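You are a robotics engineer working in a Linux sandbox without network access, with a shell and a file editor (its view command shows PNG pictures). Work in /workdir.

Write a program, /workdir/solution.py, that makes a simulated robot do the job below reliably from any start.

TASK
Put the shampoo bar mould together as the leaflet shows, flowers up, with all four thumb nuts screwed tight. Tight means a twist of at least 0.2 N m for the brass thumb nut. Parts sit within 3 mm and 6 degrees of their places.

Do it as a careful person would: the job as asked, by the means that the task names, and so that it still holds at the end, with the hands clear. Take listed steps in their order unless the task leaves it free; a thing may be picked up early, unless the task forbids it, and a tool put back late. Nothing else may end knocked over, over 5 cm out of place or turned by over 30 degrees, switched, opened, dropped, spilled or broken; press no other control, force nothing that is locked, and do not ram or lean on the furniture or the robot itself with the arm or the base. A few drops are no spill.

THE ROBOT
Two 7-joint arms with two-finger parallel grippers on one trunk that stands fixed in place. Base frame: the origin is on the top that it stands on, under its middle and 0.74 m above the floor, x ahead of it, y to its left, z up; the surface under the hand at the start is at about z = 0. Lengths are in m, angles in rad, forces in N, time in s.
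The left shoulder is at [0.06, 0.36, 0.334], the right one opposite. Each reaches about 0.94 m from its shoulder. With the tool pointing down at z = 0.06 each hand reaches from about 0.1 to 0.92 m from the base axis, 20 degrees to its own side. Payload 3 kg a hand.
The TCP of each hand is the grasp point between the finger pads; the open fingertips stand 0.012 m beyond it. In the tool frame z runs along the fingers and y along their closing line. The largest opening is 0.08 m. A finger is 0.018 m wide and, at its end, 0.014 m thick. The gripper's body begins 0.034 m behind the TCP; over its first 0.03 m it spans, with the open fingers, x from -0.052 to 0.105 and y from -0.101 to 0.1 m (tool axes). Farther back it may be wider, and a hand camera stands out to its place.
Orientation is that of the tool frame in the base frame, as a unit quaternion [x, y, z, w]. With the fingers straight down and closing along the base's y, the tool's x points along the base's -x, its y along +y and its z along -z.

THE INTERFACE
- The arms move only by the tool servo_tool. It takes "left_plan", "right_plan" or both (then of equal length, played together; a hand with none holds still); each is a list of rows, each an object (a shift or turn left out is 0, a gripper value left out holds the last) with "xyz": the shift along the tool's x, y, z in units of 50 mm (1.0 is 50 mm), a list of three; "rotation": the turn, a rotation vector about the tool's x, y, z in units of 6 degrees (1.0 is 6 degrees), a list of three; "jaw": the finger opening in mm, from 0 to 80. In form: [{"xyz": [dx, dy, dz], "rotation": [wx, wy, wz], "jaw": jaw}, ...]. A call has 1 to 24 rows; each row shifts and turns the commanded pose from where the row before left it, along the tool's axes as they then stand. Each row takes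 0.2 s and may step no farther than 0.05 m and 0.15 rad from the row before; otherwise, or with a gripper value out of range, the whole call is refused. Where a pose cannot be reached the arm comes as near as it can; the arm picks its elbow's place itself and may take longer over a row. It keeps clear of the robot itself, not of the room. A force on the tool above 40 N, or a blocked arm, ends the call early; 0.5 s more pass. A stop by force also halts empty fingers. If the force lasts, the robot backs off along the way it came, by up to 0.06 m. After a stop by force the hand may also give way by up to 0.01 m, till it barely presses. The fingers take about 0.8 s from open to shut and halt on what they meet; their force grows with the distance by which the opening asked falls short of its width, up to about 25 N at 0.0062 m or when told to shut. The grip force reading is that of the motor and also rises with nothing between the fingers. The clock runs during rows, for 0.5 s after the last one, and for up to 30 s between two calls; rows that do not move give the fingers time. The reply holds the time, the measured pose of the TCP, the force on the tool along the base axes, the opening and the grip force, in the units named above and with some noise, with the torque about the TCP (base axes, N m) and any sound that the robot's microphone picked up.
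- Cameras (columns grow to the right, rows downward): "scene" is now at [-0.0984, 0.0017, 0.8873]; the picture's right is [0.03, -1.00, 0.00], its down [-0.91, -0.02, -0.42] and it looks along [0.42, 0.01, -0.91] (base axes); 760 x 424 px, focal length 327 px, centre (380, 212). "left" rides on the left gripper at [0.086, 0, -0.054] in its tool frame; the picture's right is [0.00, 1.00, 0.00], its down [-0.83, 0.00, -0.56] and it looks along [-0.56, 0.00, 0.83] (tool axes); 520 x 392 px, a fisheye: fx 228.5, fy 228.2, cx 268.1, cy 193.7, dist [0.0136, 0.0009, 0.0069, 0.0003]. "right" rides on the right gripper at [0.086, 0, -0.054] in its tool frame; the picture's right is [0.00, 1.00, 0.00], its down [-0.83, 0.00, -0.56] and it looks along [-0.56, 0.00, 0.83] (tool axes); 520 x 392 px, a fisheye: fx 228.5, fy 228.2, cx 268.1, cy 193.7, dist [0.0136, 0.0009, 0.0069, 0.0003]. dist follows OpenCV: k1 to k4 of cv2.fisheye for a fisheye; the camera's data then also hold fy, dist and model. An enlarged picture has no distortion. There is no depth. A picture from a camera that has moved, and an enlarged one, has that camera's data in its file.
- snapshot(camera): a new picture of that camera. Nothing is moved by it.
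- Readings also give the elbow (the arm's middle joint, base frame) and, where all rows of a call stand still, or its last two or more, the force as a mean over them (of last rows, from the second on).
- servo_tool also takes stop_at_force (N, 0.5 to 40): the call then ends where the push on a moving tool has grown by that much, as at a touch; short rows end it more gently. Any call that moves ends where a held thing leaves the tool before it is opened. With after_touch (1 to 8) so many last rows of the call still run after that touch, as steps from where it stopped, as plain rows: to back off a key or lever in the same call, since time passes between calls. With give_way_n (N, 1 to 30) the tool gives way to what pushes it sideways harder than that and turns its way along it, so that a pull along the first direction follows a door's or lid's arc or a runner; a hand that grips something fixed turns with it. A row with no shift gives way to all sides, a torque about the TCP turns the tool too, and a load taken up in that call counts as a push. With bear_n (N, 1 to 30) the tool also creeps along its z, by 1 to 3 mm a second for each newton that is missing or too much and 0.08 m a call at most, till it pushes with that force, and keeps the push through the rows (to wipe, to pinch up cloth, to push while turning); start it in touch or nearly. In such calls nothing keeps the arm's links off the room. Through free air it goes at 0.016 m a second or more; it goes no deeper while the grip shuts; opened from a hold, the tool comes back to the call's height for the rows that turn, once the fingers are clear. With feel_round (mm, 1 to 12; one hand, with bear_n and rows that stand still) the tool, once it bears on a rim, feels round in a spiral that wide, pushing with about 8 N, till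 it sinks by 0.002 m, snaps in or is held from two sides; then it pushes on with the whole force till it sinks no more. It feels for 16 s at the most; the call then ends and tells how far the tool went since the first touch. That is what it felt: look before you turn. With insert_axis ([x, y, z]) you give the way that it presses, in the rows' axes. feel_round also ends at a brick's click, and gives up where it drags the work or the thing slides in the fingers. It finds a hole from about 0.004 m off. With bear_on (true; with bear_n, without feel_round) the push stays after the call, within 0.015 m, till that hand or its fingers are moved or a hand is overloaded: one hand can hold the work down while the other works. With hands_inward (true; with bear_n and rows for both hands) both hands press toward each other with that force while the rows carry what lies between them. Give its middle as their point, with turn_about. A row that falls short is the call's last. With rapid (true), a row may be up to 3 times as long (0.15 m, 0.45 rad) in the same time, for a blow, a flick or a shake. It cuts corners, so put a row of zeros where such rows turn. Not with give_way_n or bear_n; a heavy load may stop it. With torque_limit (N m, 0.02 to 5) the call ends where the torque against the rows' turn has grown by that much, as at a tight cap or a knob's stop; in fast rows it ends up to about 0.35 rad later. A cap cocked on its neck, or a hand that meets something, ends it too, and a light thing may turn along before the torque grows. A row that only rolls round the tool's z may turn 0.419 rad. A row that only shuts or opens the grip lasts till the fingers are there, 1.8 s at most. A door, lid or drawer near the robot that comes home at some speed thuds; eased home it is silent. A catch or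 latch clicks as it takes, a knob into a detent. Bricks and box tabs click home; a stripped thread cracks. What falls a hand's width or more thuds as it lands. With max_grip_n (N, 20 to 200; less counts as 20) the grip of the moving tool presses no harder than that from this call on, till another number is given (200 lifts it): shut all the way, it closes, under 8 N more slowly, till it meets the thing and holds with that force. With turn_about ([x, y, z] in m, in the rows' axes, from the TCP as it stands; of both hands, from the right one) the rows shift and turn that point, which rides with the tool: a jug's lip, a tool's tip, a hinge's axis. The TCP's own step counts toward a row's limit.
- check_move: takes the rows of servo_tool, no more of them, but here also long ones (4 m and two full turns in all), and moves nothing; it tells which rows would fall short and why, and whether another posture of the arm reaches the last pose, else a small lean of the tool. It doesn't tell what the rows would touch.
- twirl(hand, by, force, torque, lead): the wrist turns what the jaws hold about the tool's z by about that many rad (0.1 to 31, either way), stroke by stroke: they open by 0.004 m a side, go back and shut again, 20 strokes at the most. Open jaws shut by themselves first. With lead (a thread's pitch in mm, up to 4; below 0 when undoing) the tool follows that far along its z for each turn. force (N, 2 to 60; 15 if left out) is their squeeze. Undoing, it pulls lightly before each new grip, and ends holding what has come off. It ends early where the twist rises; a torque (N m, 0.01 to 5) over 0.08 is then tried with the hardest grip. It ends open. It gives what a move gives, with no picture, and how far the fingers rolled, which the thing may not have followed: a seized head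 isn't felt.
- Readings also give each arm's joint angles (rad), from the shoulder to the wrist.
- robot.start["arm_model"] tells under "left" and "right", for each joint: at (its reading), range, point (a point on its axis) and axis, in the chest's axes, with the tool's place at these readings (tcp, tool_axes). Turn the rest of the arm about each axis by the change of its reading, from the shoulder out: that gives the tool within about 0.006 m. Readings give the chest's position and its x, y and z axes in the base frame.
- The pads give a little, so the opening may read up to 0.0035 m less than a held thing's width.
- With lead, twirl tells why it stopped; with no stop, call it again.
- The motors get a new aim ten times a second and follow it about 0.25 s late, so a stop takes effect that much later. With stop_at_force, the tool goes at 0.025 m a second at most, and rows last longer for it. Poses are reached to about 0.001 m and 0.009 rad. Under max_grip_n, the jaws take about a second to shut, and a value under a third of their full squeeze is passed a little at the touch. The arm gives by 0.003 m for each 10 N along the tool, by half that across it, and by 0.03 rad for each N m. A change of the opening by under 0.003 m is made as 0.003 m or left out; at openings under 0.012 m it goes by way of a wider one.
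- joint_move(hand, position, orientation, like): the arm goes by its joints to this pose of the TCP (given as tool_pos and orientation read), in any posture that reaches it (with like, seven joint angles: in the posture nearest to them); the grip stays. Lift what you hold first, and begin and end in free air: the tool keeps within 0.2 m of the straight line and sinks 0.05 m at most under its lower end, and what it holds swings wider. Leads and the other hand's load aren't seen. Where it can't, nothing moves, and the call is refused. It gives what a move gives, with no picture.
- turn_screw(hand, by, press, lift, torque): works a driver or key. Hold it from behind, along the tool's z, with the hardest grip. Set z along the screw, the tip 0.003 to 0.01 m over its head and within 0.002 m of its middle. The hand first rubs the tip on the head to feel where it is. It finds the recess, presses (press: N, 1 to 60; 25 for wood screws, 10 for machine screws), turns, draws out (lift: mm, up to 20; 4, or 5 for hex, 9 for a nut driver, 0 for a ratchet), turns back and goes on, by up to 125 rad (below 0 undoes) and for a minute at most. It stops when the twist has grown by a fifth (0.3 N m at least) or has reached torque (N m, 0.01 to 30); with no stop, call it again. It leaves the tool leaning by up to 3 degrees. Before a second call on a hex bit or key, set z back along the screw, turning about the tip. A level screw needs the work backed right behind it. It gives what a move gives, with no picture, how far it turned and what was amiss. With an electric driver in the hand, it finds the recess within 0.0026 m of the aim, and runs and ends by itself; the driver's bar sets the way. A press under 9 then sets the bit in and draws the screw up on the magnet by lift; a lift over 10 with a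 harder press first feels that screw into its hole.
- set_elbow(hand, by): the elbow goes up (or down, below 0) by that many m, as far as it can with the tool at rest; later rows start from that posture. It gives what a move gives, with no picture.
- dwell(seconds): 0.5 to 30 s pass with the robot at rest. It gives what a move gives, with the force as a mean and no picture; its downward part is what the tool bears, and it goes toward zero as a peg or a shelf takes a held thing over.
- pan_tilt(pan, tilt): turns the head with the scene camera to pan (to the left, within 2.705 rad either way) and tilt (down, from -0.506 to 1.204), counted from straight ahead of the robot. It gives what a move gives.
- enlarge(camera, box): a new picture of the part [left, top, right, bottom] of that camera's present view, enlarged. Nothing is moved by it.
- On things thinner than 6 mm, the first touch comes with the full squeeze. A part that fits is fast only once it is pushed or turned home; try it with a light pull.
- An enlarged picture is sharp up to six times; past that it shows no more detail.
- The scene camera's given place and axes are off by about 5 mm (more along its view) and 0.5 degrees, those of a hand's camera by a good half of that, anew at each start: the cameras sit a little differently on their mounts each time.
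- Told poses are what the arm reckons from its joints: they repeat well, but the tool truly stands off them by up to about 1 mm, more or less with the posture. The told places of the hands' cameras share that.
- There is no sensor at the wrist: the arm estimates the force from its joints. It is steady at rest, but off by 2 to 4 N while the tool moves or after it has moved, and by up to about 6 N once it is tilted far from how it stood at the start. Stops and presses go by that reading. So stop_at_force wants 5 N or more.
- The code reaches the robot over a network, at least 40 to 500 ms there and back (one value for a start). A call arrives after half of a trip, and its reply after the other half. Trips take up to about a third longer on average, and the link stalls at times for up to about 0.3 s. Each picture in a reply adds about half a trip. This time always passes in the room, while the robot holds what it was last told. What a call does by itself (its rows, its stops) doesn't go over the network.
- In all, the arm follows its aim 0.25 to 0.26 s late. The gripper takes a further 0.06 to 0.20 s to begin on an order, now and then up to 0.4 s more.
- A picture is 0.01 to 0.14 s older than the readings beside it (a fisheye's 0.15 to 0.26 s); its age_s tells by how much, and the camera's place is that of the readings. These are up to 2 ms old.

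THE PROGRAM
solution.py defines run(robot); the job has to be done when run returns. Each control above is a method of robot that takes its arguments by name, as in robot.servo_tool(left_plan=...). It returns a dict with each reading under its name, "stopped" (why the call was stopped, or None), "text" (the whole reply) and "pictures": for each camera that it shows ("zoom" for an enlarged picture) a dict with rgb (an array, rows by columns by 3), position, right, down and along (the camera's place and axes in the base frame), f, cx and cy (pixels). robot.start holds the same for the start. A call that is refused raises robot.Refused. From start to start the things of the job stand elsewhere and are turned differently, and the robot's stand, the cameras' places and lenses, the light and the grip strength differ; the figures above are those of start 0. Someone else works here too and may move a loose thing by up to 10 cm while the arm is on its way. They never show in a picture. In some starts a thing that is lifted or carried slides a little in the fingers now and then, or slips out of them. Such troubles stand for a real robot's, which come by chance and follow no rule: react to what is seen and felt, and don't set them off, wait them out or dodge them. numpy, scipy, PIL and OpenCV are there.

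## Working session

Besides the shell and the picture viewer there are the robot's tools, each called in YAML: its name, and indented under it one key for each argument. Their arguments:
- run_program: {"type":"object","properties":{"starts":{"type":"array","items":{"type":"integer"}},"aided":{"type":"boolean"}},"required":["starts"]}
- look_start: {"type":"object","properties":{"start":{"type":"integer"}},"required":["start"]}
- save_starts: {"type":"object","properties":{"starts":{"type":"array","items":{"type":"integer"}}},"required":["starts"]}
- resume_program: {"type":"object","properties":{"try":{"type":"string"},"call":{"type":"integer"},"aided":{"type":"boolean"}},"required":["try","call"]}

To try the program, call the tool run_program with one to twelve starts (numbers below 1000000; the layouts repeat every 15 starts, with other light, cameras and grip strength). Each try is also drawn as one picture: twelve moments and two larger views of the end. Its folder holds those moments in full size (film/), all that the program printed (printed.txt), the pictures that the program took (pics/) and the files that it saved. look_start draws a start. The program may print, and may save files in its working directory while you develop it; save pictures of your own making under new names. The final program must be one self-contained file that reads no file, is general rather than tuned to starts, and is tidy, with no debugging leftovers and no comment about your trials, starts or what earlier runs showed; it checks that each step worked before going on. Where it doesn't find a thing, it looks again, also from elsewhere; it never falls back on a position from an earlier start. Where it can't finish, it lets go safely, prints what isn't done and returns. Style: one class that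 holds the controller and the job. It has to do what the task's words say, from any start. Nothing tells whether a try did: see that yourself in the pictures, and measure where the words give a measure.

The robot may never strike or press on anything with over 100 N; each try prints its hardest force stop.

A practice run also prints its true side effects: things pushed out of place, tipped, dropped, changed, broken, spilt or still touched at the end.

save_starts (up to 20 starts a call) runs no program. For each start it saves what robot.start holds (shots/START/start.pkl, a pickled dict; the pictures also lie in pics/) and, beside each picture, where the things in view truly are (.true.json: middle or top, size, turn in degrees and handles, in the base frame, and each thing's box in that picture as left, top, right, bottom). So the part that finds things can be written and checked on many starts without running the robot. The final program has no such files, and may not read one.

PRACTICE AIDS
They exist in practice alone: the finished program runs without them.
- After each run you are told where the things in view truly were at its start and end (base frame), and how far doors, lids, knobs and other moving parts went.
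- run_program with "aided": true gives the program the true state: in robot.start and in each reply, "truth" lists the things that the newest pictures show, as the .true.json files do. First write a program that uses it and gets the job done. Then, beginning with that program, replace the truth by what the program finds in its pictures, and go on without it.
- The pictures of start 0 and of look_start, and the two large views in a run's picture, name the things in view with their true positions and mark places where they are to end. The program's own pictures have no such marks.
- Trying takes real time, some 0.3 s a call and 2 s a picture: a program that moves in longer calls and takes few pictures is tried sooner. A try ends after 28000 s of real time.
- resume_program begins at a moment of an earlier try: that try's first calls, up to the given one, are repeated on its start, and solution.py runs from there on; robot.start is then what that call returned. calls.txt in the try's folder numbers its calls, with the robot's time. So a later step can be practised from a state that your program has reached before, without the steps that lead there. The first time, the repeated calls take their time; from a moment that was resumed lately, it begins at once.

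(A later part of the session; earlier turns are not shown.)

```bash
cd /workdir; sed -n 620,690p runs/033_start188/log.txt | cut -c1-330; sed -n 1040,1080p runs/033_start188/log.txt | cut -c1-220
```

```text
    fit#344 v97 measure_held thumb nut [256.8 109.1 195.4 179.7  -1.5  -0.1] d [ 0.3 -0.6 -0.5 -0.2  1.4  0. ] sup 0.76 sure 0.73 n 46 truth-est [-0.   0.9 -0.4] yaw 86.3 tilt 0
  312 447.7s servo l [256.  109.8 117.9  -0.3  -0.8   0. ] w 25.2 F [ 0.5 -0.3  1.2] T [0.05, 0.07, -0.04]  
    fit#345 v98 measure_base base [334.1   8.7   7.1 -90.2  -0.    0.3] d [ 1.  -0.3 -1.1 -0.  -0.3 -0.1] sup 0.67 sure 0.62 n 843 truth-est [-0.9  1.3  1. ] yaw 0.2 tilt 0
    fit#346 v98 measure_held thumb nut [256.7 109.1 103.5 179.8   0.7  -0.1] d [-0.5 -0.7 -0.1 -0.1  0.1  0. ] sup 0.88 sure 0.88 n 46 truth-est [-0.6  0.9  0.5] yaw 86.2 tilt 1
    fit#347 v98 measure_held thumb nut [256.5 109.1 103.6 179.8   0.6  -0.1] d [-0.3 -0.7 -0.2 -0.1  0.2  0. ] sup 0.88 sure 0.88 n 46 truth-est [-0.5  0.9  0.4] yaw 86.2 tilt 1
    fit#348 v98 measure_held thumb nut [256.5 109.1 103.6 179.8   0.6  -0.1] d [-0.3 -0.7 -0.2 -0.1  0.2  0. ] sup 0.88 sure 0.88 n 46 truth-est [-0.5  0.9  0.4] yaw 86.2 tilt 1
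  314 449.0s servo l [257.3 109.8 115.   -0.2  -0.3   0. ] w 25.2 F [1.9 0.  0. ] T [0.04, 0.12, -0.03]  
  315 450.9s servo l [257.  110.  106.2  -0.2  -0.3   0. ] w 25.2 F [ 0.4 -0.6  1.5] T [0.24, -0.1, -0.02] {'stop_at_force': 8} STOP stopped in row 6 (left hand): the force on the tool changed by as much as was asked; the commanded pose now li
    fit#349 v99 measure_base base [333.9   8.8   7.  -90.3  -0.    0.1] d [-0.2  0.1 -1.2 -0.  -0.1 -0.1] sup 0.64 sure 0.58 n 799 truth-est [-0.8  1.2  1. ] yaw 0.3 tilt 0
    fit#350 v99 measure_base base [334.1   8.7   6.9 -90.3  -0.1   0.2] d [ 0.   0.1 -0.1 -0.   0.1 -0.2] sup 0.64 sure 0.58 n 799 truth-est [-1.   1.2  1.1] yaw 0.3 tilt 0
    fit#351 v99 measure_base base [334.1   8.7   6.9 -90.3  -0.1   0.2] d [ 0.   0.1 -0.1 -0.   0.1 -0.2] sup 0.64 sure 0.58 n 799 truth-est [-1.   1.2  1.1] yaw 0.3 tilt 0
    fit#352 v99 measure_held thumb nut [257.7 109.3  91.8 179.8  -0.   -0. ] d [-0.6 -0.7 -0.1 -0.   0.3  0. ] sup 0.89 sure 0.88 n 46 truth-est [-0.7  1.7  0.2] yaw 86.2 tilt 0
    fit#353 v99 measure_held thumb nut [257.3 109.3  91.9 179.8  -0.3  -0. ] d [-0.3 -0.7 -0.2 -0.   0.6  0. ] sup 0.89 sure 0.88 n 46 truth-est [-0.4  1.7  0.1] yaw 86.2 tilt 0
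    fit#354 v99 measure_held thumb nut [257.3 109.3  91.9 179.8  -0.3  -0. ] d [-0.2 -0.7 -0.2 -0.   0.6 -0. ] sup 0.89 sure 0.88 n 46 truth-est [-0.4  1.7  0.1] yaw 86.2 tilt 0
  317 453.3s servo l [257.  110.  106.2  -0.2  -0.3   0. ] w 40.5 F [ 0.4 -0.6  1.1] T [0.23, -0.08, -0.02]  
  318 454.7s servo l [256.8 110.2 166.1  -0.2  -0.3   0. ] w 40.5 F [-0.9  0.1 -0.4] T [0.17, -0.22, -0.18]  
    fit#355 v100 measure_base base [333.7   8.9   7.1 -90.3   0.    0.1] d [-0.2  0.1 -1.1  0.  -0.1  0. ] sup 0.68 sure 0.63 n 940 truth-est [-0.6  1.1  1. ] yaw 0.3 tilt 0
    fit#356 v100 measure_seated thumb nut [257.9 109.4  91.7 -90.3  -0.    0.1] d [ 0.   0.1  3.4 -0.   0.   0. ] sup 0.62 sure 0.52 n 47 truth-est [-0.9  1.6  0.3] yaw -3.7 tilt 0
    proud 6.2
DONE fill thumb nut fitted 12 call 319 t 455 real 166 s
  320 456.1s servo l [257.  110.1 210.1  -0.2  -0.3  -0.1] w 40.5 F [ 1.  -1.  -0.2] T [0.2, -0.04, -0.09]  
  321 457.4s joint l [258.  109.  210.2  22.4  -0.    0.1] w 40.5 F [ 1.4 -0.1  0.7] T [0.01, 0.15, 0.03]  
  322 458.6s servo l [257.4 109.2 135.5  22.3  -0.    0.1] w 34.3 F [ 0.  -0.4  1. ] T [0.03, -0.03, -0.09]  
    fit#357 v101 measure_base base [334.3   9.1   7.4 -90.2  -0.1   0.2] d [ 0.6  0.2 -0.8 -0.1 -0.2  0. ] sup 0.69 sure 0.60 n 1090 truth-est [-1.2  0.9  0.7] yaw 0.2 tilt 0
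    fit#358 v101 measure_seated thumb nut [258.4 109.4  91.9 -90.2   0.3   0.2] d [ 0.1 -0.2  3.5  0.4 -0.1 -0. ] sup 0.81 sure 0.76 n 50 truth-est [-1.4  1.6  0.1] yaw -3.8 tilt 0
    proud 6.4
  324 461.3s servo l [258.7 109.7 100.1  22.3  -0.    0.1] w 34.3 F [ 0.7 -1.8  1.8] T [0.16, 0.0, 0.12] {'stop_at_force': 10} 
    fit#359 v102 measure_base base [334.6   9.3   6.5 -90.3  -0.1   0.1] d [ 0.3  0.2 -1.7 -0.1 -0.1 -0.1] sup 0.62 sure 0.56 n 924 truth-est [-1.5  0.7  1.5] yaw 0.3 tilt 0
    fit#360 v102 measure_base base [334.8   9.2   6.5 -90.3  -0.1   0.2] d [ 0.4  0.2 -0.9 -0.  -0.  -0.1] sup 0.61 sure 0.55 n 926 truth-est [-1.6  0.7  1.5] yaw 0.3 tilt 0
    fit#361 v102 measure_base base [334.8   9.2   6.5 -90.3  -0.1   0.2] d [ 0.4  0.2 -0.9 -0.  -0.  -0.1] sup 0.62 sure 0.55 n 926 truth-est [-1.6  0.7  1.5] yaw 0.3 tilt 0
    fit#362 v102 measure_seated thumb nut [258.9 109.8  91.  -90.3   0.    0.2] d [ 0.1 -0.   3.5  0.1 -0.1  0. ] sup 0.80 sure 0.69 n 49 truth-est [-1.8  1.2  1. ] yaw -3.7 tilt 0
    proud 6.3
  326 463.4s servo l [258.7 109.7  99.4  22.3  -0.    0.1] w 34.3 F [ 1.6 -1.5  1.7] T [0.19, 0.1, 0.11] {'stop_at_force': 10} 
  327 464.4s servo l [258.2 110.2  99.3  22.3  -0.1  -0. ] w 25.5 F [-0.6  1.   0.2] T [0.02, -0.1, 0.1]  STOP stopped in row 1 (left hand): the force on the tool passed its limit at 40 N (the readings are from after the 
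  328 465.9s servo l [258.2 110.2  99.2  22.3  -0.1  -0. ] w 33.7 F [-0.6  0.4  0.9] T [0.07, -0.13, 0.1]  
MISHAP the hand was held up at a thumb nut [([0.088, -0.1, 0.007], 100.0, 0), ([0.257, 0.111, 0.099], 86.0, 0), ([0.199, -0.377, 0.009], -9.0, 16), ([0.249, -0.291, 0.015], -83.0, 0)]
  329 467.1s servo l [258.  110.5 209.8  22.3  -0.1  -0.1] w 33.7 F [ 1.4  0.3 -0.1] T [-0.03, -0.02, -0.14]  
  330 470.3s joint l [533.5 387.4 598.5  -2.4   4.5  -8.8] w 33.7 F [ 1.5 -0.9  0.8] T [0.14, -0.03, -0.24]  
    fit#363 v103,104,105,106 find_base base [332.4  11.    7.6 -90.1  -0.    0.4] d [-2.2  1.8 -0.6 -0.1 -0.4  0.2] sup 0.87 sure 0.83 n 1986 truth-est [ 0.9 -1.1  0.4] yaw 0.1 tilt 0
    fit#364 v103,104,105,106 sightings thumb nut [  87.4 -100.2    0.    -0.    -0.    -0. ] d [-0.4 -1.3  0.  -0.  -0.  -0. ] sup 0.74 sure 0.69 n 37 truth-est [ 0.6  0.2 -0. ] yaw -80.0 tilt 0
    fit#365 v103,104,105,106 sightings thumb nut [ 197.2 -378.6    0.     0.    -0.    -0. ] d [ 0.4 -1.1  0.  -0.  -0.   0. ] sup 0.69 sure 0.63 n 36 truth-est [1.8 1.6 2. ] yaw -9.0 tilt 16
    fit#366 v103,104,105,106 sightings thumb nut [ 201.1 -378.5    1.6   -0.2  -17.3   -0.1] d [-2.2 -1.6  0.  -0.1 -0.  -0.2] sup 0.88 sure 0.84 n 36 truth-est [-0.   1.5  0.7] yaw -8.8 tilt 16
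    fit#367 v103,104,105,106 sightings thumb nut [ 249.  -291.1    8.2    0.    -0.     0. ] d [ 1.  -1.1  0.   0.  -0.   0. ] sup 0.82 sure 0.78 n 44 truth-est [ 0.   0.1 -0.2] yaw -83.0 tilt 0
SURVEY missing []
      thumb nut [  87.4 -100.2    0.    -0.    -0.    -0. ] truth-est [ 0.6  0.2 -0. ] yaw -80.0 tilt 0
      thumb nut [ 201.1 -378.5    1.6   -0.2  -17.3   -0.1] truth-est [-0.   1.5  0.7] yaw -8.8 tilt 16
      thumb nut [ 249.  -291.1    8.2    0.    -0.     0. ] truth-est [ 0.   0.1 -0.2] yaw -83.0 tilt 0
  336 476.2s joint l [255.3 111.3 209.6  21.9  -0.2  -0.2] w 33.7 F [ 0.1 -0.9 -0.3] T [0.2, -0.09, 0.06]  
  337 477.4s servo l [255.6 111.6 135.6  21.8  -0.1  -0.1] w 33.7 F [-1.3 -1.2  0.8] T [0.21, -0.18, -0.07]  
    fit#368 v107 measure_base base [333.9   9.5   6.5 -90.2  -0.    0.2] d [ 1.5 -1.5 -1.7 -0.  -0.2 -0.1] sup 0.69 sure 0.60 n 1072 truth-est [-0.7  0.5  1.5] yaw 0.2 tilt 0
    fit#369 v107 measure_seated thumb nut [257.9 109.6  91.  -90.2   0.   -0.1] d [ 0.1 -0.3  3.5  0.   0.3 -0. ] sup 0.81 sure 0.75 n 49 truth-est [-1.   1.4  1. ] yaw -3.8 tilt 0
    proud 6.3
  339 480.2s servo l [258.4 109.8  99.4  22.3  -0.1  -0. ] w 33.7 F [ 1.8 -0.1  0.8] T [0.05, 0.1, -0.04] {'stop_at_force': 10} 
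    fit#370 v108 measure_base base [334.6   8.9   7.7 -90.3  -0.1   0.2] d [ 0.7 -0.5 -0.5 -0.1 -0.2 -0.1] sup 0.62 sure 0.55 n 880 truth-est [-1.4  1.   0.3] yaw 0.3 tilt 0
    fit#371 v108 measure_base base [334.8   8.8   7.6 -90.4  -0.2   0.2] d [ 0.9 -0.7  1.1 -0.2 -0.1 -0.2] sup 0.61 sure 0.54 n 882 truth-est [-1.6  1.   0.4] yaw 0.4 tilt 0
    fit#372 v108 measure_base base [334.8   8.8   7.6 -90.4  -0.2   0.2] d [ 0.9 -0.7  1.1 -0.2 -0.1 -0.2] sup 0.61 sure 0.54 n 882 truth-est [-1.6  1.   0.5] yaw 0.4 tilt 0
    fit#373 v108 measure_seated thumb nut [258.8 109.5  92.  -90.3  -0.2   0.3] d [ 0.1 -0.2  3.4 -0.1 -0.1 -0. ] sup 0.80 sure 0.72 n 49 truth-est [-1.8  1.5  0. ] yaw -3.7 tilt 0
    proud 6.2
  341 482.4s servo l [259.2 110.  100.5  22.3  -0.1  -0. ] w 33.7 F [ 0.2  0.7 -2.1] T [-0.03, -0.06, -0.12] {'stop_at_force': 10} 
  342 488.2s servo l [259.  109.4 100.3  22.5  -0.2   0.2] w 33.7 F [0.2 1.4 1.3] T [-0.02, -0.11, -0.1]  
  343 494.0s servo l [258.8 109.4 100.9  22.5  -0.2  -0.2] w 33.7 F [ 1.5 -0.2 -0.6] T [0.09, -0.04, -0.09]  
  344 500.5s servo l [259.1 109.9 100.4  22.3  -0.1  -0. ] w 34.3 F [ 1.7 -0.4  0.6] T [0.05, 0.05, -0.06]  
  345 506.5s servo l [258.9 109.6 101.4  22.5  -0.1  -0.2] w 34.0 F [-1.7 -0.2  0.3] T [0.16, -0.27, -0.14]  
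    fit#374 v109 measure_base base [335.6   9.    7.9 -90.3  -0.1   0.1] d [ 1.1  0.  -0.3 -0.1 -0.1  0.1] sup 0.61 sure 0.55 n 921 truth-est [-1.5  0.9  0.1] yaw 0.3 tilt 0
    fit#375 v109 measure_base base [335.7   8.8   7.8 -90.3  -0.2   0.1] d [ 1.1 -0.1  0.1 -0.1  0.   0. ] sup 0.61 sure 0.55 n 920 truth-est [-1.6  1.   0.2] yaw 0.3 tilt 0
    fit#376 v109 measure_base base [335.7   8.8   7.8 -90.3  -0.2   0.1] d [ 1.2 -0.1  0.1 -0.1  0.   0. ] sup 0.61 sure 0.55 n 921 truth-est [-1.6  1.   0.2] yaw 0.3 tilt 0
    fit#377 v109 measure_seated thumb nut [259.6 109.9  89.7 -90.3  -0.3   0.1] d [-0.1  0.2  0.8 -0.2  0.   0. ] sup 0.85 sure 0.78 n 49 truth-est [-1.6  1.1  0.3] yaw -37.7 tilt 0
    proud 3.7
  347 508.7s servo l [260.  109.6 100.3  21.9   0.   -0.2] w 34.0 F [ 0.3 -0.5  0.8] T [0.18, -0.05, -0.1] {'stop_at_force': 10} 
  348 514.5s servo l [260.2 110.1 100.6  22.5  -0.1  -0. ] w 34.3 F [-0.3  0.6  2.4] T [-0.06, -0.21, -0.04]  
  349 520.5s servo l [260.4 109.9 100.7  22.6  -0.1   0.1] w 34.0 F [2.1 0.8 0.3] T [-0.08, 0.06, -0.04]  
    fit#541 v148 measure_loose thumb nut [ 216.4 -377.     8.    -0.2    0.    -0.1] d [ 8.6 -0.2 -0.  -0.   0.  -0. ] sup 0.46 sure 0.46 n 42 truth-est [-17.4  -1.   -6. ] yaw -8.8 tilt 16
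    fit#542 v148 measure_loose thumb nut [ 216.6 -377.     8.1   -0.2    0.    -0.1] d [-1.2 -0.1  0.  -0.   0.  -0. ] sup 0.48 sure 0.48 n 42 truth-est [-17.6  -1.   -6.1] yaw -8.8 tilt 16
    fit#543 v148 measure_loose thumb nut [ 216.6 -377.     8.2   -0.2   -0.    -0.1] d [-6.1 -0.2  0.1 -0.   0.  -0. ] sup 0.48 sure 0.47 n 42 truth-est [-17.6  -1.   -6.2] yaw -8.8 tilt 16
    fit#544 v148 rated fallen thumb nut [ 207.4 -376.9    8.3   -0.2   -0.    -0.1] d [-9.2  0.1  0.2 -0.  -0.   0. ] sup 0.46 sure 0.40 n 52 truth-est [-8.4 -1.1 -6.3] yaw -8.8 tilt 16
    fit#545 v148 rated fallen thumb nut [ 206.7 -377.1    8.2   -0.2   -0.1   -0.1] d [ 7.3 -0.2 -0.1 -0.  -0.1  0. ] sup 0.46 sure 0.39 n 53 truth-est [-7.7 -0.9 -6.2] yaw -8.8 tilt 16
    fit#546 v148 rated fallen thumb nut [ 206.8 -377.     8.3   -0.2   -0.1   -0.1] d [ 3.4 -0.1 -0.  -0.  -0.1  0. ] sup 0.47 sure 0.40 n 52 truth-est [-7.8 -1.  -6.3] yaw -8.8 tilt 16
    fit#547 v148 rated fallen thumb nut [ 207.4 -377.7    8.4   -0.2   -0.1   -0.1] d [-4.  -0.8  0.1  0.  -0.   0. ] sup 0.51 sure 0.42 n 52 truth-est [-8.4 -0.4 -6.4] yaw -8.8 tilt 16
    fit#548 v148 rated fallen thumb nut [ 207.4 -376.4    8.4   -0.2   -0.1   -0.1] d [-8.   0.5  0.1 -0.  -0.1  0. ] sup 0.46 sure 0.41 n 52 truth-est [-8.4 -1.6 -6.4] yaw -8.8 tilt 16
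    fit#549 v148 rated upended thumb nut [ 207.6 -377.1    8.1   -0.4    0.1   -0.1] d [-9.  -0.2  0.   0.   0.1 -0.2] sup 0.51 sure 0.50 n 65 truth-est [ -8.6  -0.9 -11.1] yaw -8.6 tilt 16
    fit#550 v148 rated upended thumb nut [ 216.3 -378.6    8.2   47.6    0.    -0.1] d [-1.3 -1.   0.  -0.  -0.   2.8] sup 0.36 sure 0.28 n 59 truth-est [-17.3   0.6 -11.2] yaw -56.6 tilt 16
    fit#551 v148 rated upended thumb nut [ 218.3 -381.7    8.1   71.6    0.1   -0. ] d [ -4.7  -1.8  -0.   -0.    0.  -18.1] sup 0.34 sure 0.32 n 34 truth-est [-19.3   3.7 -11.1] yaw -80.6 tilt 16
    fit#552 v148 rated upended thumb nut [ 210.9 -379.2    8.3  130.9    0.1    0.1] d [ 2.4  5.6  0.1  0.   0.  -3.9] sup 0.29 sure 0.20 n 60 truth-est [-11.9   1.2 -11.3] yaw 40.1 tilt 16
    fit#553 v148 rated upended thumb nut [ 211.4 -377.1    8.1 -176.9   -0.1    0.1] d [ 5.2  0.1 -0.   0.  -0.1  3.3] sup 0.47 sure 0.44 n 87 truth-est [-12.4  -0.9 -11.1] yaw -12.1 tilt 16
    fit#554 v148 rated upended thumb nut [ 211.9 -374.9    8.2 -130.3   -0.1    0.1] d [ 1.8 -4.8  0.1  0.  -0.   4.9] sup 0.26 sure 0.19 n 61 truth-est [-12.9  -3.1 -11.2] yaw -58.7 tilt 16
    fit#555 v148 rated upended thumb nut [ 210.2 -372.3    8.2  -95.9   -0.1   -0. ] d [-4.7 -6.4  0.1 -0.  -0.  -5.7] sup 0.38 sure 0.29 n 63 truth-est [-11.2  -5.7 -11.2] yaw 86.9 tilt 16
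    fit#556 v148 rated upended thumb nut [ 215.8 -375.3    8.2  -45.6   -0.1   -0. ] d [-1.8  0.7  0.   0.  -0.  -0.4] sup 0.24 sure 0.18 n 62 truth-est [-16.8  -2.7 -11.2] yaw 36.6 tilt 16
    fit#557 v148 rated upended thumb nut [ 206.7 -377.2    7.9    1.     0.2   -0.1] d [ 7.1 -0.1 -0.2 -0.   0.1  1.5] sup 0.50 sure 0.48 n 67 truth-est [ -7.7  -0.8 -10.9] yaw -10.0 tilt 16
    fit#558 v148 rated upended thumb nut [ 207.  -377.2    8.     0.9    0.1   -0.1] d [ 3.4 -0.1 -0.2 -0.   0.1  1.4] sup 0.50 sure 0.46 n 66 truth-est [ -8.   -0.8 -11. ] yaw -9.9 tilt 16
    fit#559 v148 rated upended thumb nut [ 207.4 -377.2    8.1    0.3    0.1   -0.1] d [-4.2 -0.1 -0.   0.   0.1  0.7] sup 0.53 sure 0.51 n 66 truth-est [ -8.4  -0.8 -11.1] yaw -9.3 tilt 16
    fit#560 v148 rated upended thumb nut [ 207.5 -377.1    8.1   -0.4    0.1   -0.1] d [-8.  -0.   0.   0.   0.1 -0. ] sup 0.51 sure 0.49 n 65 truth-est [ -8.6  -0.9 -11.1] yaw -8.6 tilt 16
  525 873.0s servo l [ 225.8 -377.3   48.7  179.8  -14.9   -0.1] w 39.4 F [-0.9  1.1 -0.8] T [0.06, -0.18, 0.09]  
    fit#561 v149 measure_loose thumb nut [ 215.9 -377.5    8.1   -0.2   -0.1   -0.1] d [-0.7 -0.5 -0.1 -0.  -0.1  0. ] sup 0.49 sure 0.37 n 45 truth-est [-16.9  -0.5  -6.1] yaw -8.8 tilt 16
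    fit#562 v149 measure_loose thumb nut [ 215.8 -377.5    8.1   -0.2   -0.1   -0.1] d [-0.7 -0.5 -0.1  0.  -0.1  0. ] sup 0.51 sure 0.40 n 45 truth-est [-16.8  -0.5  -6.1] yaw -8.8 tilt 16
    fit#563 v149 rated fallen thumb nut [ 210.3 -377.7    8.2   -0.2   -0.1   -0.1] d [-5.5 -0.1  0.2  0.   0.   0. ] sup 0.49 sure 0.41 n 54 truth-est [-11.3  -0.4  -6.2] yaw -8.8 tilt 16
    fit#564 v149 rated fallen thumb nut [ 209.8 -377.6    8.2   -0.2   -0.1   -0.1] d [ 7.5  0.1 -0.1  0.   0.  -0. ] sup 0.53 sure 0.44 n 53 truth-est [-10.8  -0.4  -6.2] yaw -8.8 tilt 16
    fit#565 v149 rated fallen thumb nut [ 210.  -377.3    8.2   -0.2   -0.1   -0.1] d [ 3.7  0.4 -0.   0.   0.   0. ] sup 0.50 sure 0.42 n 54 truth-est [-11.   -0.7  -6.2] yaw -8.8 tilt 16
    fit#566 v149 rated fallen thumb nut [ 210.6 -377.4    8.4   -0.2   -0.1   -0. ] d [-3.7  0.3  0.1  0.  -0.   0. ] sup 0.51 sure 0.42 n 54 truth-est [-11.6  -0.6  -6.4] yaw -8.8 tilt 16
    fit#567 v149 rated fallen thumb nut [ 210.9 -377.7    8.5   -0.2   -0.1   -0. ] d [-7.4 -0.   0.2  0.   0.   0. ] sup 0.51 sure 0.43 n 54 truth-est [-11.9  -0.3  -6.5] yaw -8.8 tilt 16
    fit#568 v149 rated upended thumb nut [ 205.9 -377.3    8.2   -4.4   -0.1   -0.1] d [-10.    0.2   0.1  -0.   -0.   -4.2] sup 0.34 sure 0.29 n 72 truth-est [ -6.9  -0.8 -11.2] yaw -4.6 tilt 16
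    fit#569 v149 rated upended thumb nut [ 207.7 -378.2    8.3   44.3   -0.1   -0.1] d [-6.3  5.3  0.2 -0.  -0.  -0.4] sup 0.27 sure 0.20 n 75 truth-est [ -8.6   0.2 -11.3] yaw -53.3 tilt 16
    fit#570 v149 rated upended thumb nut [ 209.2 -380.1    8.1   98.5    0.    -0.1] d [-2.6  6.7  0.  -0.  -0.   8.8] sup 0.19 sure 0.15 n 58 truth-est [-10.2   2.1 -11.1] yaw 72.5 tilt 16
    fit#571 v149 rated upended thumb nut [ 212.1 -379.3    8.   142.8    0.1    0. ] d [ 1.4  4.  -0.   0.  -0.   8. ] sup 0.36 sure 0.32 n 96 truth-est [-13.1   1.3 -11. ] yaw 28.2 tilt 16
    fit#572 v149 rated upended thumb nut [ 214.3 -378.1    8.  -179.     0.1    0.1] d [ 1.6  0.6 -0.1  0.   0.   1.3] sup 0.34 sure 0.28 n 95 truth-est [-15.3   0.1 -11. ] yaw -10.0 tilt 16
    fit#573 v149 rated upended thumb nut [ 212.9 -375.6    8.  -142.6    0.     0.1] d [ 0.8 -3.5 -0.1 -0.  -0.  -7.3] sup 0.34 sure 0.26 n 96 truth-est [-13.8  -2.4 -11. ] yaw -46.4 tilt 16
    fit#574 v149 rated upended thumb nut [ 207.1 -374.6    8.1  -63.    -0.     0.2] d [-2.9 -8.7  0.1  0.1  0.1 27.2] sup 0.36 sure 0.26 n 59 truth-est [ -8.1  -3.4 -11.1] yaw 54.0 tilt 16
    fit#575 v149 rated upended thumb nut [ 207.6 -376.3    8.3  -48.6   -0.2    0. ] d [-6.7 -5.   0.2  0.  -0.1 -3.4] sup 0.29 sure 0.20 n 75 truth-est [ -8.6  -1.7 -11.3] yaw 39.6 tilt 16
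  527 875.3s servo l [ 218.8 -377.5   24.3  179.8  -14.9   -0.2] w 39.4 F [1.1 0.3 1.8] T [0.06, -0.08, 0.18] {'stop_at_force': 8} 
  528 876.5s servo l [ 218.9 -377.6   24.4  179.8  -14.9   -0.1] w 0.0 F [1.8 0.7 2. ] T [0.03, -0.03, 0.19]  
MISHAP the thumb nut isn't where it was [([0.256, -0.088, 0.095], -148.0, 0), ([0.261, 0.112, 0.093], 35.0, 0), ([0.199, -0.378, 0.009], -9.0, 16), ([0.413, 0.108, 0.093], -82.0, 0)]
  529 877.5s servo l [ 218.8 -377.5   24.3  179.8  -14.9   -0.2] w 6.1 F [1.7 0.7 1.9] T [0.01, -0.02, 0.18]  
  530 879.1s servo l [ 249.  -377.5  210.7  179.8  -14.9    0. ] w 6.1 F [ 1.7  1.2 -0.4] T [-0.06, 0.03, 0.06]  
```

```bash
cd /workdir; export PYTHONPATH=$PYTHONPATH:.:tmp OMP_NUM_THREADS=1; grep -n -B7 -A14 "can't be fitted as it is held" runs/033_start194/log.txt | cut -c1-200 | grep -v sightings; grep -n -B8 "can't be fitted as it is held" runs/033_start184/log.txt runs/033_start189/log.txt | cut -c18-220
```

```text
456-  255 368.2s servo l [ 232.6 -109.6   85.7  177.4    0.2   -0. ] w 19.6 F [ 1.3 -0.9 -1.2] T [0.21, 0.31, -0.24]  
457-  256 369.5s servo l [ 232.4 -109.5  210.6  177.4    0.2   -0. ] w 19.6 F [ 3.6 -1.  -1.8] T [0.23, 0.4, -0.25]  
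458-  257 372.2s joint l [225.2 102.4 210.1 107.8   0.1   0.1] w 19.6 F [-0.2 -0.3 -1. ] T [0.15, -0.07, -0.09]  
459-    fit#232 v77 measure_base base [321.2 133.2   8.5  17.7  -0.   -0.1] d [ 0.8  1.   0.3 -0.1 -0.1 -0.1] sup 0.85 sure 0.84 n 645 truth-est [-0.2 -1.2 -0.5] yaw -0.7 tilt 0
460-    fit#233 v77 measure_held clamp bar [225.1 102.2 192.2 107.9  -0.4   0.1] d [ 0.1  0.1  0.9  0.  -0.5 -0.1] sup 0.89 sure 0.87 n 152 truth-est [-0.1 -0.2  0.8] yaw 0.1 tilt 0
461-    fit#234 v77 measure_held clamp bar [225.1 102.2 192.1 107.9  -0.4   0.1] d [ 0.1  0.1  1.   0.  -0.5 -0.1] sup 0.88 sure 0.86 n 152 truth-est [-0.1 -0.2  0.9] yaw 0.1 tilt 0
462-    fit#235 v77 measure_held clamp bar [225.1 102.2 192.1 107.9  -0.4   0.1] d [ 0.1  0.1  1.   0.  -0.5 -0.1] sup 0.89 sure 0.87 n 152 truth-est [-0.1 -0.2  0.9] yaw 0.1 tilt 0
463:MISHAP the clamp bar can't be fitted as it is held [([0.416, 0.516, 0.013], -10.0, 15), ([0.225, 0.102, 0.199], 108.0, 0)]
464-  259 378.2s joint l [533.6 387.2 598.7  -2.4   4.5  -8.7] w 19.6 F [ 1.   0.8 -0.2] T [-0.05, 0.29, -0.17]  
465-    fit#236 v78,79,80,81 find_base base [320.2 132.    8.2  17.8  -0.2  -0.2] d [-1.1 -1.2 -0.  -0.1 -0.2  0.1] sup 0.84 sure 0.82 n 2040 truth-est [ 1.  -0.1 -0.1] yaw -0.8 tilt 0
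474-SURVEY missing []
475-      thumb nut [ 201.8 -153.3    1.7   -0.1  -19.1   -0.1] truth-est [-1.5  1.3  0.7] yaw -89.9 tilt 15
476-      thumb nut [124.9  -0.1   0.   -0.   -0.    0. ] truth-est [ 0.1  1.1 -0. ] yaw 82.0 tilt 0
477-      thumb nut [ 295.  -238.4    8.2    0.     0.     0. ] truth-est [-1.   0.4 -0.2] yaw 21.0 tilt 0
/log.txt-528-    fit#289 v89 measure_held clamp bar [228.2 125.8 194.7  73.2  -0.   -0.1] d [ 0.4 -0.   1.  -0.  -0.3  0.2] sup 0.76 sure 0.73 n 140 truth-est [ 0.8 -0.8  1.3] yaw -0.2 tilt 0
/log.txt-529-    fit#290 v89 measure_held clamp bar [228.3 125.8 194.7  73.2  -0.   -0.1] d [ 0.4 -0.   1.  -0.  -0.3  0.2] sup 0.75 sure 0.73 n 140 truth-est [ 0.8 -0.8  1.3] yaw -0.2 tilt 0
/log.txt-530-    fit#291 v89 measure_held clamp bar [228.2 125.8 194.7  73.2  -0.   -0.1] d [ 0.4 -0.   1.  -0.  -0.3  0.2] sup 0.75 sure 0.73 n 140 truth-est [ 0.8 -0.8  1.3] yaw -0.2 tilt 0
/log.txt-531-  284 414.7s servo l [ 220.7  100.   121.1 -106.7    0.1    0.1] w 19.4 F [0.  0.4 0.1] T [0.14, 0.1, 0.11]  
/log.txt-532-    fit#292 v90 measure_base base [324.7  97.5   8.  -16.7  -0.1   0.1] d [-0.   0.7 -0.2  0.1 -0.1  0.1] sup 0.77 sure 0.72 n 912 truth-est [ 0.4 -1.5  0.1] yaw -0.3 tilt 0
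/log.txt-533-    fit#293 v90 measure_held clamp bar [228.5 126.5 106.2  73.2  -0.3  -0.1] d [ 0.5 -0.1  0.5 -0.   0.   0.2] sup 0.82 sure 0.78 n 138 truth-est [ 0.5 -0.4 -0.2] yaw -0.2 tilt 0
/log.txt-534-    fit#294 v90 measure_held clamp bar [228.5 126.4 106.2  73.2  -0.3  -0.1] d [ 0.5 -0.1  0.5 -0.   0.   0.2] sup 0.82 sure 0.78 n 138 truth-est [ 0.5 -0.4 -0.2] yaw -0.2 tilt 0
/log.txt-535-    fit#295 v90 measure_held clamp bar [228.5 126.5 106.2  73.2  -0.3  -0.1] d [ 0.5 -0.1  0.5 -0.   0.   0.2] sup 0.82 sure 0.78 n 138 truth-est [ 0.5 -0.4 -0.2] yaw -0.2 tilt 0
/log.txt:536:MISHAP the clamp bar can't be fitted as it is held [([0.329, 0.499, 0.014], -166.0, 0), ([0.229, 0.126, 0.112], -107.0, 0)]

/log.txt-203-    fit#119 v31 measure_held flower plate [ 315.6  142.6   34.8 -179.5   -0.8    0. ] d [ 0.1 -0.2 -0.5 -0.2 -1.  -0. ] sup 0.79 sure 0.84 n 167 truth-est [ 0.4 -0.6 -0.6] yaw 0.5 tilt 0
/log.txt-204-    fit#120 v31 measure_held flower plate [ 315.6  142.6   34.8 -179.5   -0.8    0. ] d [ 0.1 -0.2 -0.5 -0.2 -1.  -0. ] sup 0.79 sure 0.84 n 167 truth-est [ 0.4 -0.6 -0.6] yaw 0.5 tilt 0
/log.txt-205-  79 129.5s servo l [ 288.4  142.1   51.3 -179.5    0.1   -0.1] w 47.5 F [ 0.7 -1.2 -0.7] T [0.11, 0.09, -0.05] {'stop_at_force': 13} 
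/log.txt-206-    fit#121 v32 measure_base base [316.6 115.1   8.3   0.5  -0.1  -0. ] d [ 0.   0.   0.1 -0.  -0.1 -0. ] sup 0.85 sure 0.86 n 332 truth-est [-0.6 -0.2 -0.3] yaw 0.5 tilt 0
/log.txt-207-    fit#122 v32 measure_held flower plate [ 315.6  142.6   34.8 -179.5   -0.7    0.1] d [ 0.2 -0.2 -0.4 -0.2 -0.9 -0. ] sup 0.79 sure 0.84 n 167 truth-est [ 0.3 -0.6 -0.6] yaw 0.5 tilt 0
/log.txt-208-    fit#123 v32 measure_held flower plate [ 315.6  142.6   34.8 -179.5   -0.7    0.1] d [ 0.2 -0.2 -0.5 -0.2 -0.9 -0. ] sup 0.79 sure 0.84 n 167 truth-est [ 0.3 -0.6 -0.6] yaw 0.5 tilt 0
/log.txt-209-    fit#124 v32 measure_held flower plate [ 315.6  142.6   34.8 -179.5   -0.7    0.1] d [ 0.2 -0.2 -0.4 -0.2 -0.9 -0. ] sup 0.80 sure 0.84 n 167 truth-est [ 0.3 -0.6 -0.6] yaw 0.5 tilt 0
/log.txt-210-  81 130.8s servo l [ 288.1  142.1   61.8 -179.5    0.    -0.1] w 47.5 F [ 0.8 -0.2 -1.5] T [0.03, 0.17, -0.07]  
/log.txt:211:MISHAP the flower plate can't be fitted as it is held [([0.317, 0.088, 0.033], -179.0, 0), ([0.316, 0.142, 0.039], -179.0, 0)]
```

```bash
cd /workdir && cmp solution.py runs/035_start195/solution.py && echo same && wc solution.py && grep -n "open(\|pickle\|np.load\|imwrite\|truth" solution.py | head; grep -n "^class \|^def \|^import\|^from" solution.py; ls runs | tail -15
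```

```text
same
 2009 12170 99389 solution.py
6:import functools
7:import itertools
8:from types import SimpleNamespace as Record
10:import cv2
11:import numpy as np
12:from scipy.optimize import linprog
13:from scipy.spatial.transform import Rotation
22:def changed(record, **fields):
26:def frame(xyz=(0, 0, 0), yaw=0.0, pitch=0.0, roll=0.0):
34:def inverse(pose):
38:def apply(pose, points):
42:def shifted(pose, by):
48:def nudged(pose, twist, axes, about):
57:def turn_between(first, second):
62:def apart(first, second, lever):
67:def unit(vectors):
71:def wrap(angle, period=2 * np.pi):
75:def heading(pose):
79:def blocks(limits):
86:def placed(boxes, pose, grow=0.0):
91:def joined(groups):
95:def corners(boxes):
101:def gap(first, second, far=0.03):
120:def first_hits(starts, rays, boxes):
132:def hidden(points, eye, boxes):
151:def samples(points, along, normals, ways, radius=0.0):
157:def line(start, end, normals, ways, radius=0.0):
165:def rim(centre, radius, side, width, depth, face=1):
173:def post(x, y, radius, low, high):
179:def prism(outline, thickness):
197:def shape(size, edges, limits):
202:def panel(length, thickness, height, upper=(), lower=(), ears=(0, 0), bevel=1.5):
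228:def slab(length, width, height):
233:def drilled(length, width, height, hole_at, radius):
240:def mould_base():
248:def disc(radius, low, high):
254:def thumb_nut(low, high, collar=()):
260:def whole_nut():
268:def rolled(form, roll, pitch=0):
303:def proper(kind):
307:def fallen(kind):
311:def doubles(kind):
317:def turned(kind, pose):
323:def boxes_of(part):
327:def holder_boxes(divider):
334:def on_mat(pose):
339:def grounded(form, pose):
344:def stands(kind, lying, as_it_is):
358:def at_rest(kind, pose):
365:def make_seat(kind, x, y, level, yaw, entry, drop, proud=2.0):
389:def make_lens(picture):
396:def make_view(picture):
407:def project(view, points):
419:def in_sight(view, pixels):
424:def read(image, pixels):
431:def visible_edges(view, members, screens):
463:def contrast(view, edges, reach):
477:def certainty(strength):
481:def nearest_edges(view, edges, reach):
494:def leverage(edges, axes, about):
499:def best_twist(profile, rates, weight, doubt):
518:def spread(across, up, tilt, turn):
523:def fit(views, members, pose, doubt, screens=(), axes=np.eye(3), rough=True):
560:def first_good(fits, margin):
565:def robust_step(rates, offset, weight, tolerance, drift, doubt):
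575:def fit_mount(views, members, pose):
630:def colours_at(views, points):
642:def level(height):
646:def mat_colour(views):
658:def materials(colours):
666:def make_sight(views):
676:def find_patch(sight, material, height):
693:def matches(chart, size, count):
717:def settled(form, pose, supports):
731:def distinct(form, poses):
738:def resting_poses(form, pose, supports):
749:def tilt_of(pose):
753:def raised(pose):
757:def sureness(found):
762:def fit_resting(views, form, starts, across, screens, steady=False):
782:def paint_share(sight, kind, pose):
788:def likeness(view, kind, found):
802:def likely_places(sight, kind, floor, count, alike):
813:def find_room(sight):
849:def other(hand):
854:def fingers(opening):
862:def hand_boxes(opening):
867:def jaw_row(opening):
871:def still_rows(count):
875:def roll_rows(count, angle):
879:def pose_of(axes, position):
885:def camera_pose(picture):
889:def make_arm(start, hand):
903:def forward(arm, angles):
917:def posture(arm, tool, sideways=False):
936:def limbs(arm, angles):
951:def upper_bend(arm, angles):
957:def keep_out(arm):
963:def parked_boxes(arm, margin):
969:def grips(kind):
1024:def in_hand(kind, hand, grip, lay):
1029:class MouldAssembler:
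2008:def run(robot):
033_start193
033_start194
034_start182
035_start195
035_start196
035_start197
035_start198
035_start199
035_start200
035_start201
035_start202
035_start203
035_start204
035_start205
035_start206
```

```bash
cd /workdir && grep -n "#" solution.py | head -100
```

```text
20:# ---------------------------------------------------------------- poses and boxes
137:# ---------------------------------------------------------------- the kit, in mm
138:# A part's frame lies in the middle of its underside, x along its length and z up.
139:# An edge sample is a row of point, direction, the normals of its two faces, the ways across
140:# these faces, and the radius of a round side whose outline it stands for.
383:# ---------------------------------------------------------------- measuring with edges
604:# ---------------------------------------------------------------- finding things by colour
605:# A colour is log(red / green), log(blue / green) and log(green), each less that of the mat.
832:# ---------------------------------------------------------------- the arms
998:# ---------------------------------------------------------------- the controller and the job
1053:    # ------------------------------------------------------------ moving
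1180:    # ------------------------------------------------------------ what is where
1227:    # ------------------------------------------------------------ looking
1444:    # ------------------------------------------------------------ planning
1640:    # ------------------------------------------------------------ handling
1837:    # ------------------------------------------------------------ turning the nuts
1914:    # ------------------------------------------------------------ the job
```

```bash
cd /workdir && sed -n 995,1180p solution.py
```

```text
    return sorted(found, key=lambda grip: grip.cost)


# ---------------------------------------------------------------- the controller and the job

TRAVEL_HEIGHT = 0.21
MIDDLE = np.array([0.33, 0, 0.3])
LOOKOUTS = [
    Record(at=(0.27, 0, 0.25), yaw=-180, xs=[(20, 400)], ys=[(-300, 30), (-30, 300)]),
    Record(at=(0.42, 0.37, 0.365), yaw=-100, xs=[(0, 330), (290, 600)], ys=[(-100, 280), (240, 560)]),
]
MEETING = (0.42, 0, 0.32)
BACKED_OFF = frame([0, 0, -0.12])
PLAY = 7 * MM
HOVER = 0.06
NEAR = 0.025
TIPPED = 8 * DEG
DITHERS = [np.array([along * MM, across * MM, 0, lean * DEG, 0, 0]) for along, across, lean in (
    (0, 0, 0), (0.5, 0.25, 0.75), (-0.5, -0.25, -0.75), (-0.8, 0.5, 1.5), (0.8, -0.5, -1.5), (0, 0.1, 0.4),
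    (0, -0.1, -0.4), (0, 1.5, 0), (0, -1.5, 0), (-0.5, 0.4, 1.1), (0.5, -0.4, -1.1))]
THREAD_PITCH = 1 * MM
ROLL_STEP = 0.415
NUT_OPENING = 34 * MM
SLACK = 0.8 * MM
TIGHT = 0.24
ATTEMPTS = 8
SURE, LIKELY, FAINT = 0.72, 0.58, 0.35


def in_hand(kind, hand, grip, lay):
    """A part in the fingers, with its pose in the tool frame and the pose that it lay in before."""
    return Record(kind=kind, hand=hand, pose=inverse(grip), gripped=inverse(grip), lay=lay, troubles=0)


class MouldAssembler:
    """Moves the arms, keeps track of the parts and does the leaflet's steps in their order.

    A step that goes wrong raises RuntimeError; the hand then withdraws, the bench is surveyed
    anew and the step is planned again from what is seen.
    """

    def __init__(self, robot):
        self.robot, self.reading = robot, robot.start
        self.arms = {hand: make_arm(robot.start, hand) for hand in HANDS}
        self.body = {other(hand): joined([HEAD_POST, keep_out(arm), parked_boxes(arm, 0.022)])
                     for hand, arm in self.arms.items()}
        self.head_error = np.eye(4)
        self.working = None
        self.held = None
        self.room = None
        self.base = None
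        self.holders = self.vacated = joined([])
        self.loose = []
        self.fitted = 0
        self.refused = []
        self.mistaken = []
        self.stalls = self.twisted = 0

    # ------------------------------------------------------------ moving

    def call(self, control, **arguments):
        try:
            reply = getattr(self.robot, control)(**arguments)
        except self.robot.Refused as refusal:
            self.reading = self.robot.dwell(seconds=0.5)
            for hand in HANDS:
                self.arms[hand].aim = self.tool(hand)
            raise RuntimeError(f"{control} was refused: {refusal}") from refusal
        if "left_tool_pos" in reply:
            self.reading = reply
        return reply

    def tool(self, hand):
        turn = Rotation.from_quat(self.reading[hand + "_orientation"]).as_matrix()
        return pose_of(turn.T, self.reading[hand + "_tool_pos"])

    def opening(self, hand):
        return self.reading[hand + "_grip_width"]

    def angles(self, hand):
        return np.array(self.reading[hand + "_joint angles"])

    def servo(self, hand, rows, **options):
        """Play some rows. Tells whether nothing stopped them and none fell short."""
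        reply = self.call("servo_tool", **{hand + "_plan": rows}, **options)
        return not reply["stopped"] and "out of reach" not in reply["text"]

    def slide(self, hand, target, step=0.04, rest=0, jaw=None, **options):
        """Move in a straight line, then stand for some rows. Tells whether the hand got there.

        The rows count from the pose last commanded, so that the servo's errors don't add up.
        """
        arm = self.arms[hand]
        start, move = arm.aim, inverse(arm.aim) @ target
        shift, turn = move[:3, 3], Rotation.from_matrix(move[:3, :3]).as_rotvec()
        count = min(int(max(np.linalg.norm(shift) / step, np.linalg.norm(turn) / 0.12)) + 1, 24 - rest)
        rows = [{"xyz": (Rotation.from_rotvec(-turn * index / count).apply(shift)
                         / count / 0.05).tolist(), "rotation": (turn / count / (6 * DEG)).tolist()}
                for index in range(count)] + still_rows(rest)
        if jaw is not None:
            rows[0].update(jaw_row(jaw))
        free = self.servo(hand, rows, **options)
        if not free:
            done = (inverse(start) @ self.tool(hand))[:3, 3] @ shift / (shift @ shift + 1e-6)
            target = nudged(start, done * np.r_[shift, turn], start[:3, :3], start[:3, 3])
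        arrived = apart(self.tool(hand), target, 0.08) < 6 * MM
        arm.aim = target if arrived else self.tool(hand)
        return arrived and free

    def reach(self, hand, target, **options):
        """Slide to a pose that has to be reached."""
        if not self.slide(hand, target, **options):
            self.refused.append((hand, target))
            raise RuntimeError("the hand was held up on its way")

    def overhead(self, hand, tool):
        """A pose at travelling height over this one, moved clear of the robot if need be, or None."""
        arm, fixtures = self.arms[hand], self.room.fixtures if self.room else joined([])
        rise = max(TRAVEL_HEIGHT - tool[2, 3], 0) * UP
        ways = unit(np.array([tool[:3, 3] - arm.points[1], MIDDLE - tool[:3, 3], -tool[:3, 2]]) * [1, 1, 0])
        for aside in [0 * UP] + [length * way for length in (0.03, 0.06, 0.1, 0.14) for way in ways]:
            pose = shifted(tool, rise + aside)
            angles = posture(arm, pose)
            if angles is not None and min(
                    gap(joined([placed(PALM, pose), limbs(arm, angles)]), self.body[hand]),
                    gap(placed(PALM, pose), arm.pedestal), gap(upper_bend(arm, angles), fixtures)) > 5 * MM:
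                return pose
        return None

    def set_joints(self, hand, angles):
        arm = self.arms[hand]
        pose = forward(arm, angles)[0]
        reply = self.call("joint_move", hand=hand, position=pose[:3, 3].tolist(),
                          orientation=Rotation.from_matrix(pose[:3, :3]).as_quat().tolist(),
                          like=angles.tolist())
        arm.aim = self.tool(hand) if reply["stopped"] else pose
        if reply["stopped"]:
            raise RuntimeError("the arm was held up on its way")

    def swing(self, hand, end):
        """Go by the joints through free air, by way of the bench's middle where that is clearer."""
        arm, obstacles = self.arms[hand], self.obstacles(hand)
        load = joined([PALM, fingers(self.opening(hand)), self.held_boxes(hand, np.eye(4))])
        start, middle = self.angles(hand), posture(arm, frame(MIDDLE, -arm.side * 50 * DEG) @ DOWNWARD)
        middle[6] = (start[6] + end[6]) / 2

        def room(route):
            return min(gap(placed(load, forward(arm, angles)[0]), obstacles)
                       for first, last in zip([start] + route, route)
                       for angles in np.linspace(first, last, 10)[1:-1])

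        for angles in max([[end], [middle, end]], key=room):
            self.set_joints(hand, angles)

    def rise(self, hand):
        aim = self.arms[hand].aim
        if aim[2, 3] < TRAVEL_HEIGHT - 0.02:
            above = self.overhead(hand, aim)
            self.reach(hand, shifted(aim, HOVER * UP) if above is None else above, step=0.045)

    def park(self, hand):
        arm = self.arms[hand]
        rest = forward(arm, REST)[0]
        if apart(self.tool(hand), rest, 0.05) > 0.02:
            self.rise(hand)
            try:
                self.swing(hand, REST)
            except RuntimeError:
                self.slide(hand, shifted(arm.aim, 0.1 * unit((rest - arm.aim)[:3, 3])))
                self.swing(hand, REST)

    def travel(self, hand, target):
        """Bring the hand over the target at travelling height, with the other arm out of the way."""
        above = self.overhead(hand, target)
        if above is None:
            raise RuntimeError("a pose is out of reach")
        self.park(other(hand))
        self.working = hand
        self.rise(hand)
        try:
            self.swing(hand, posture(self.arms[hand], above))
        except RuntimeError:
            self.refused.append((hand, target))
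            raise

    # ------------------------------------------------------------ what is where
```

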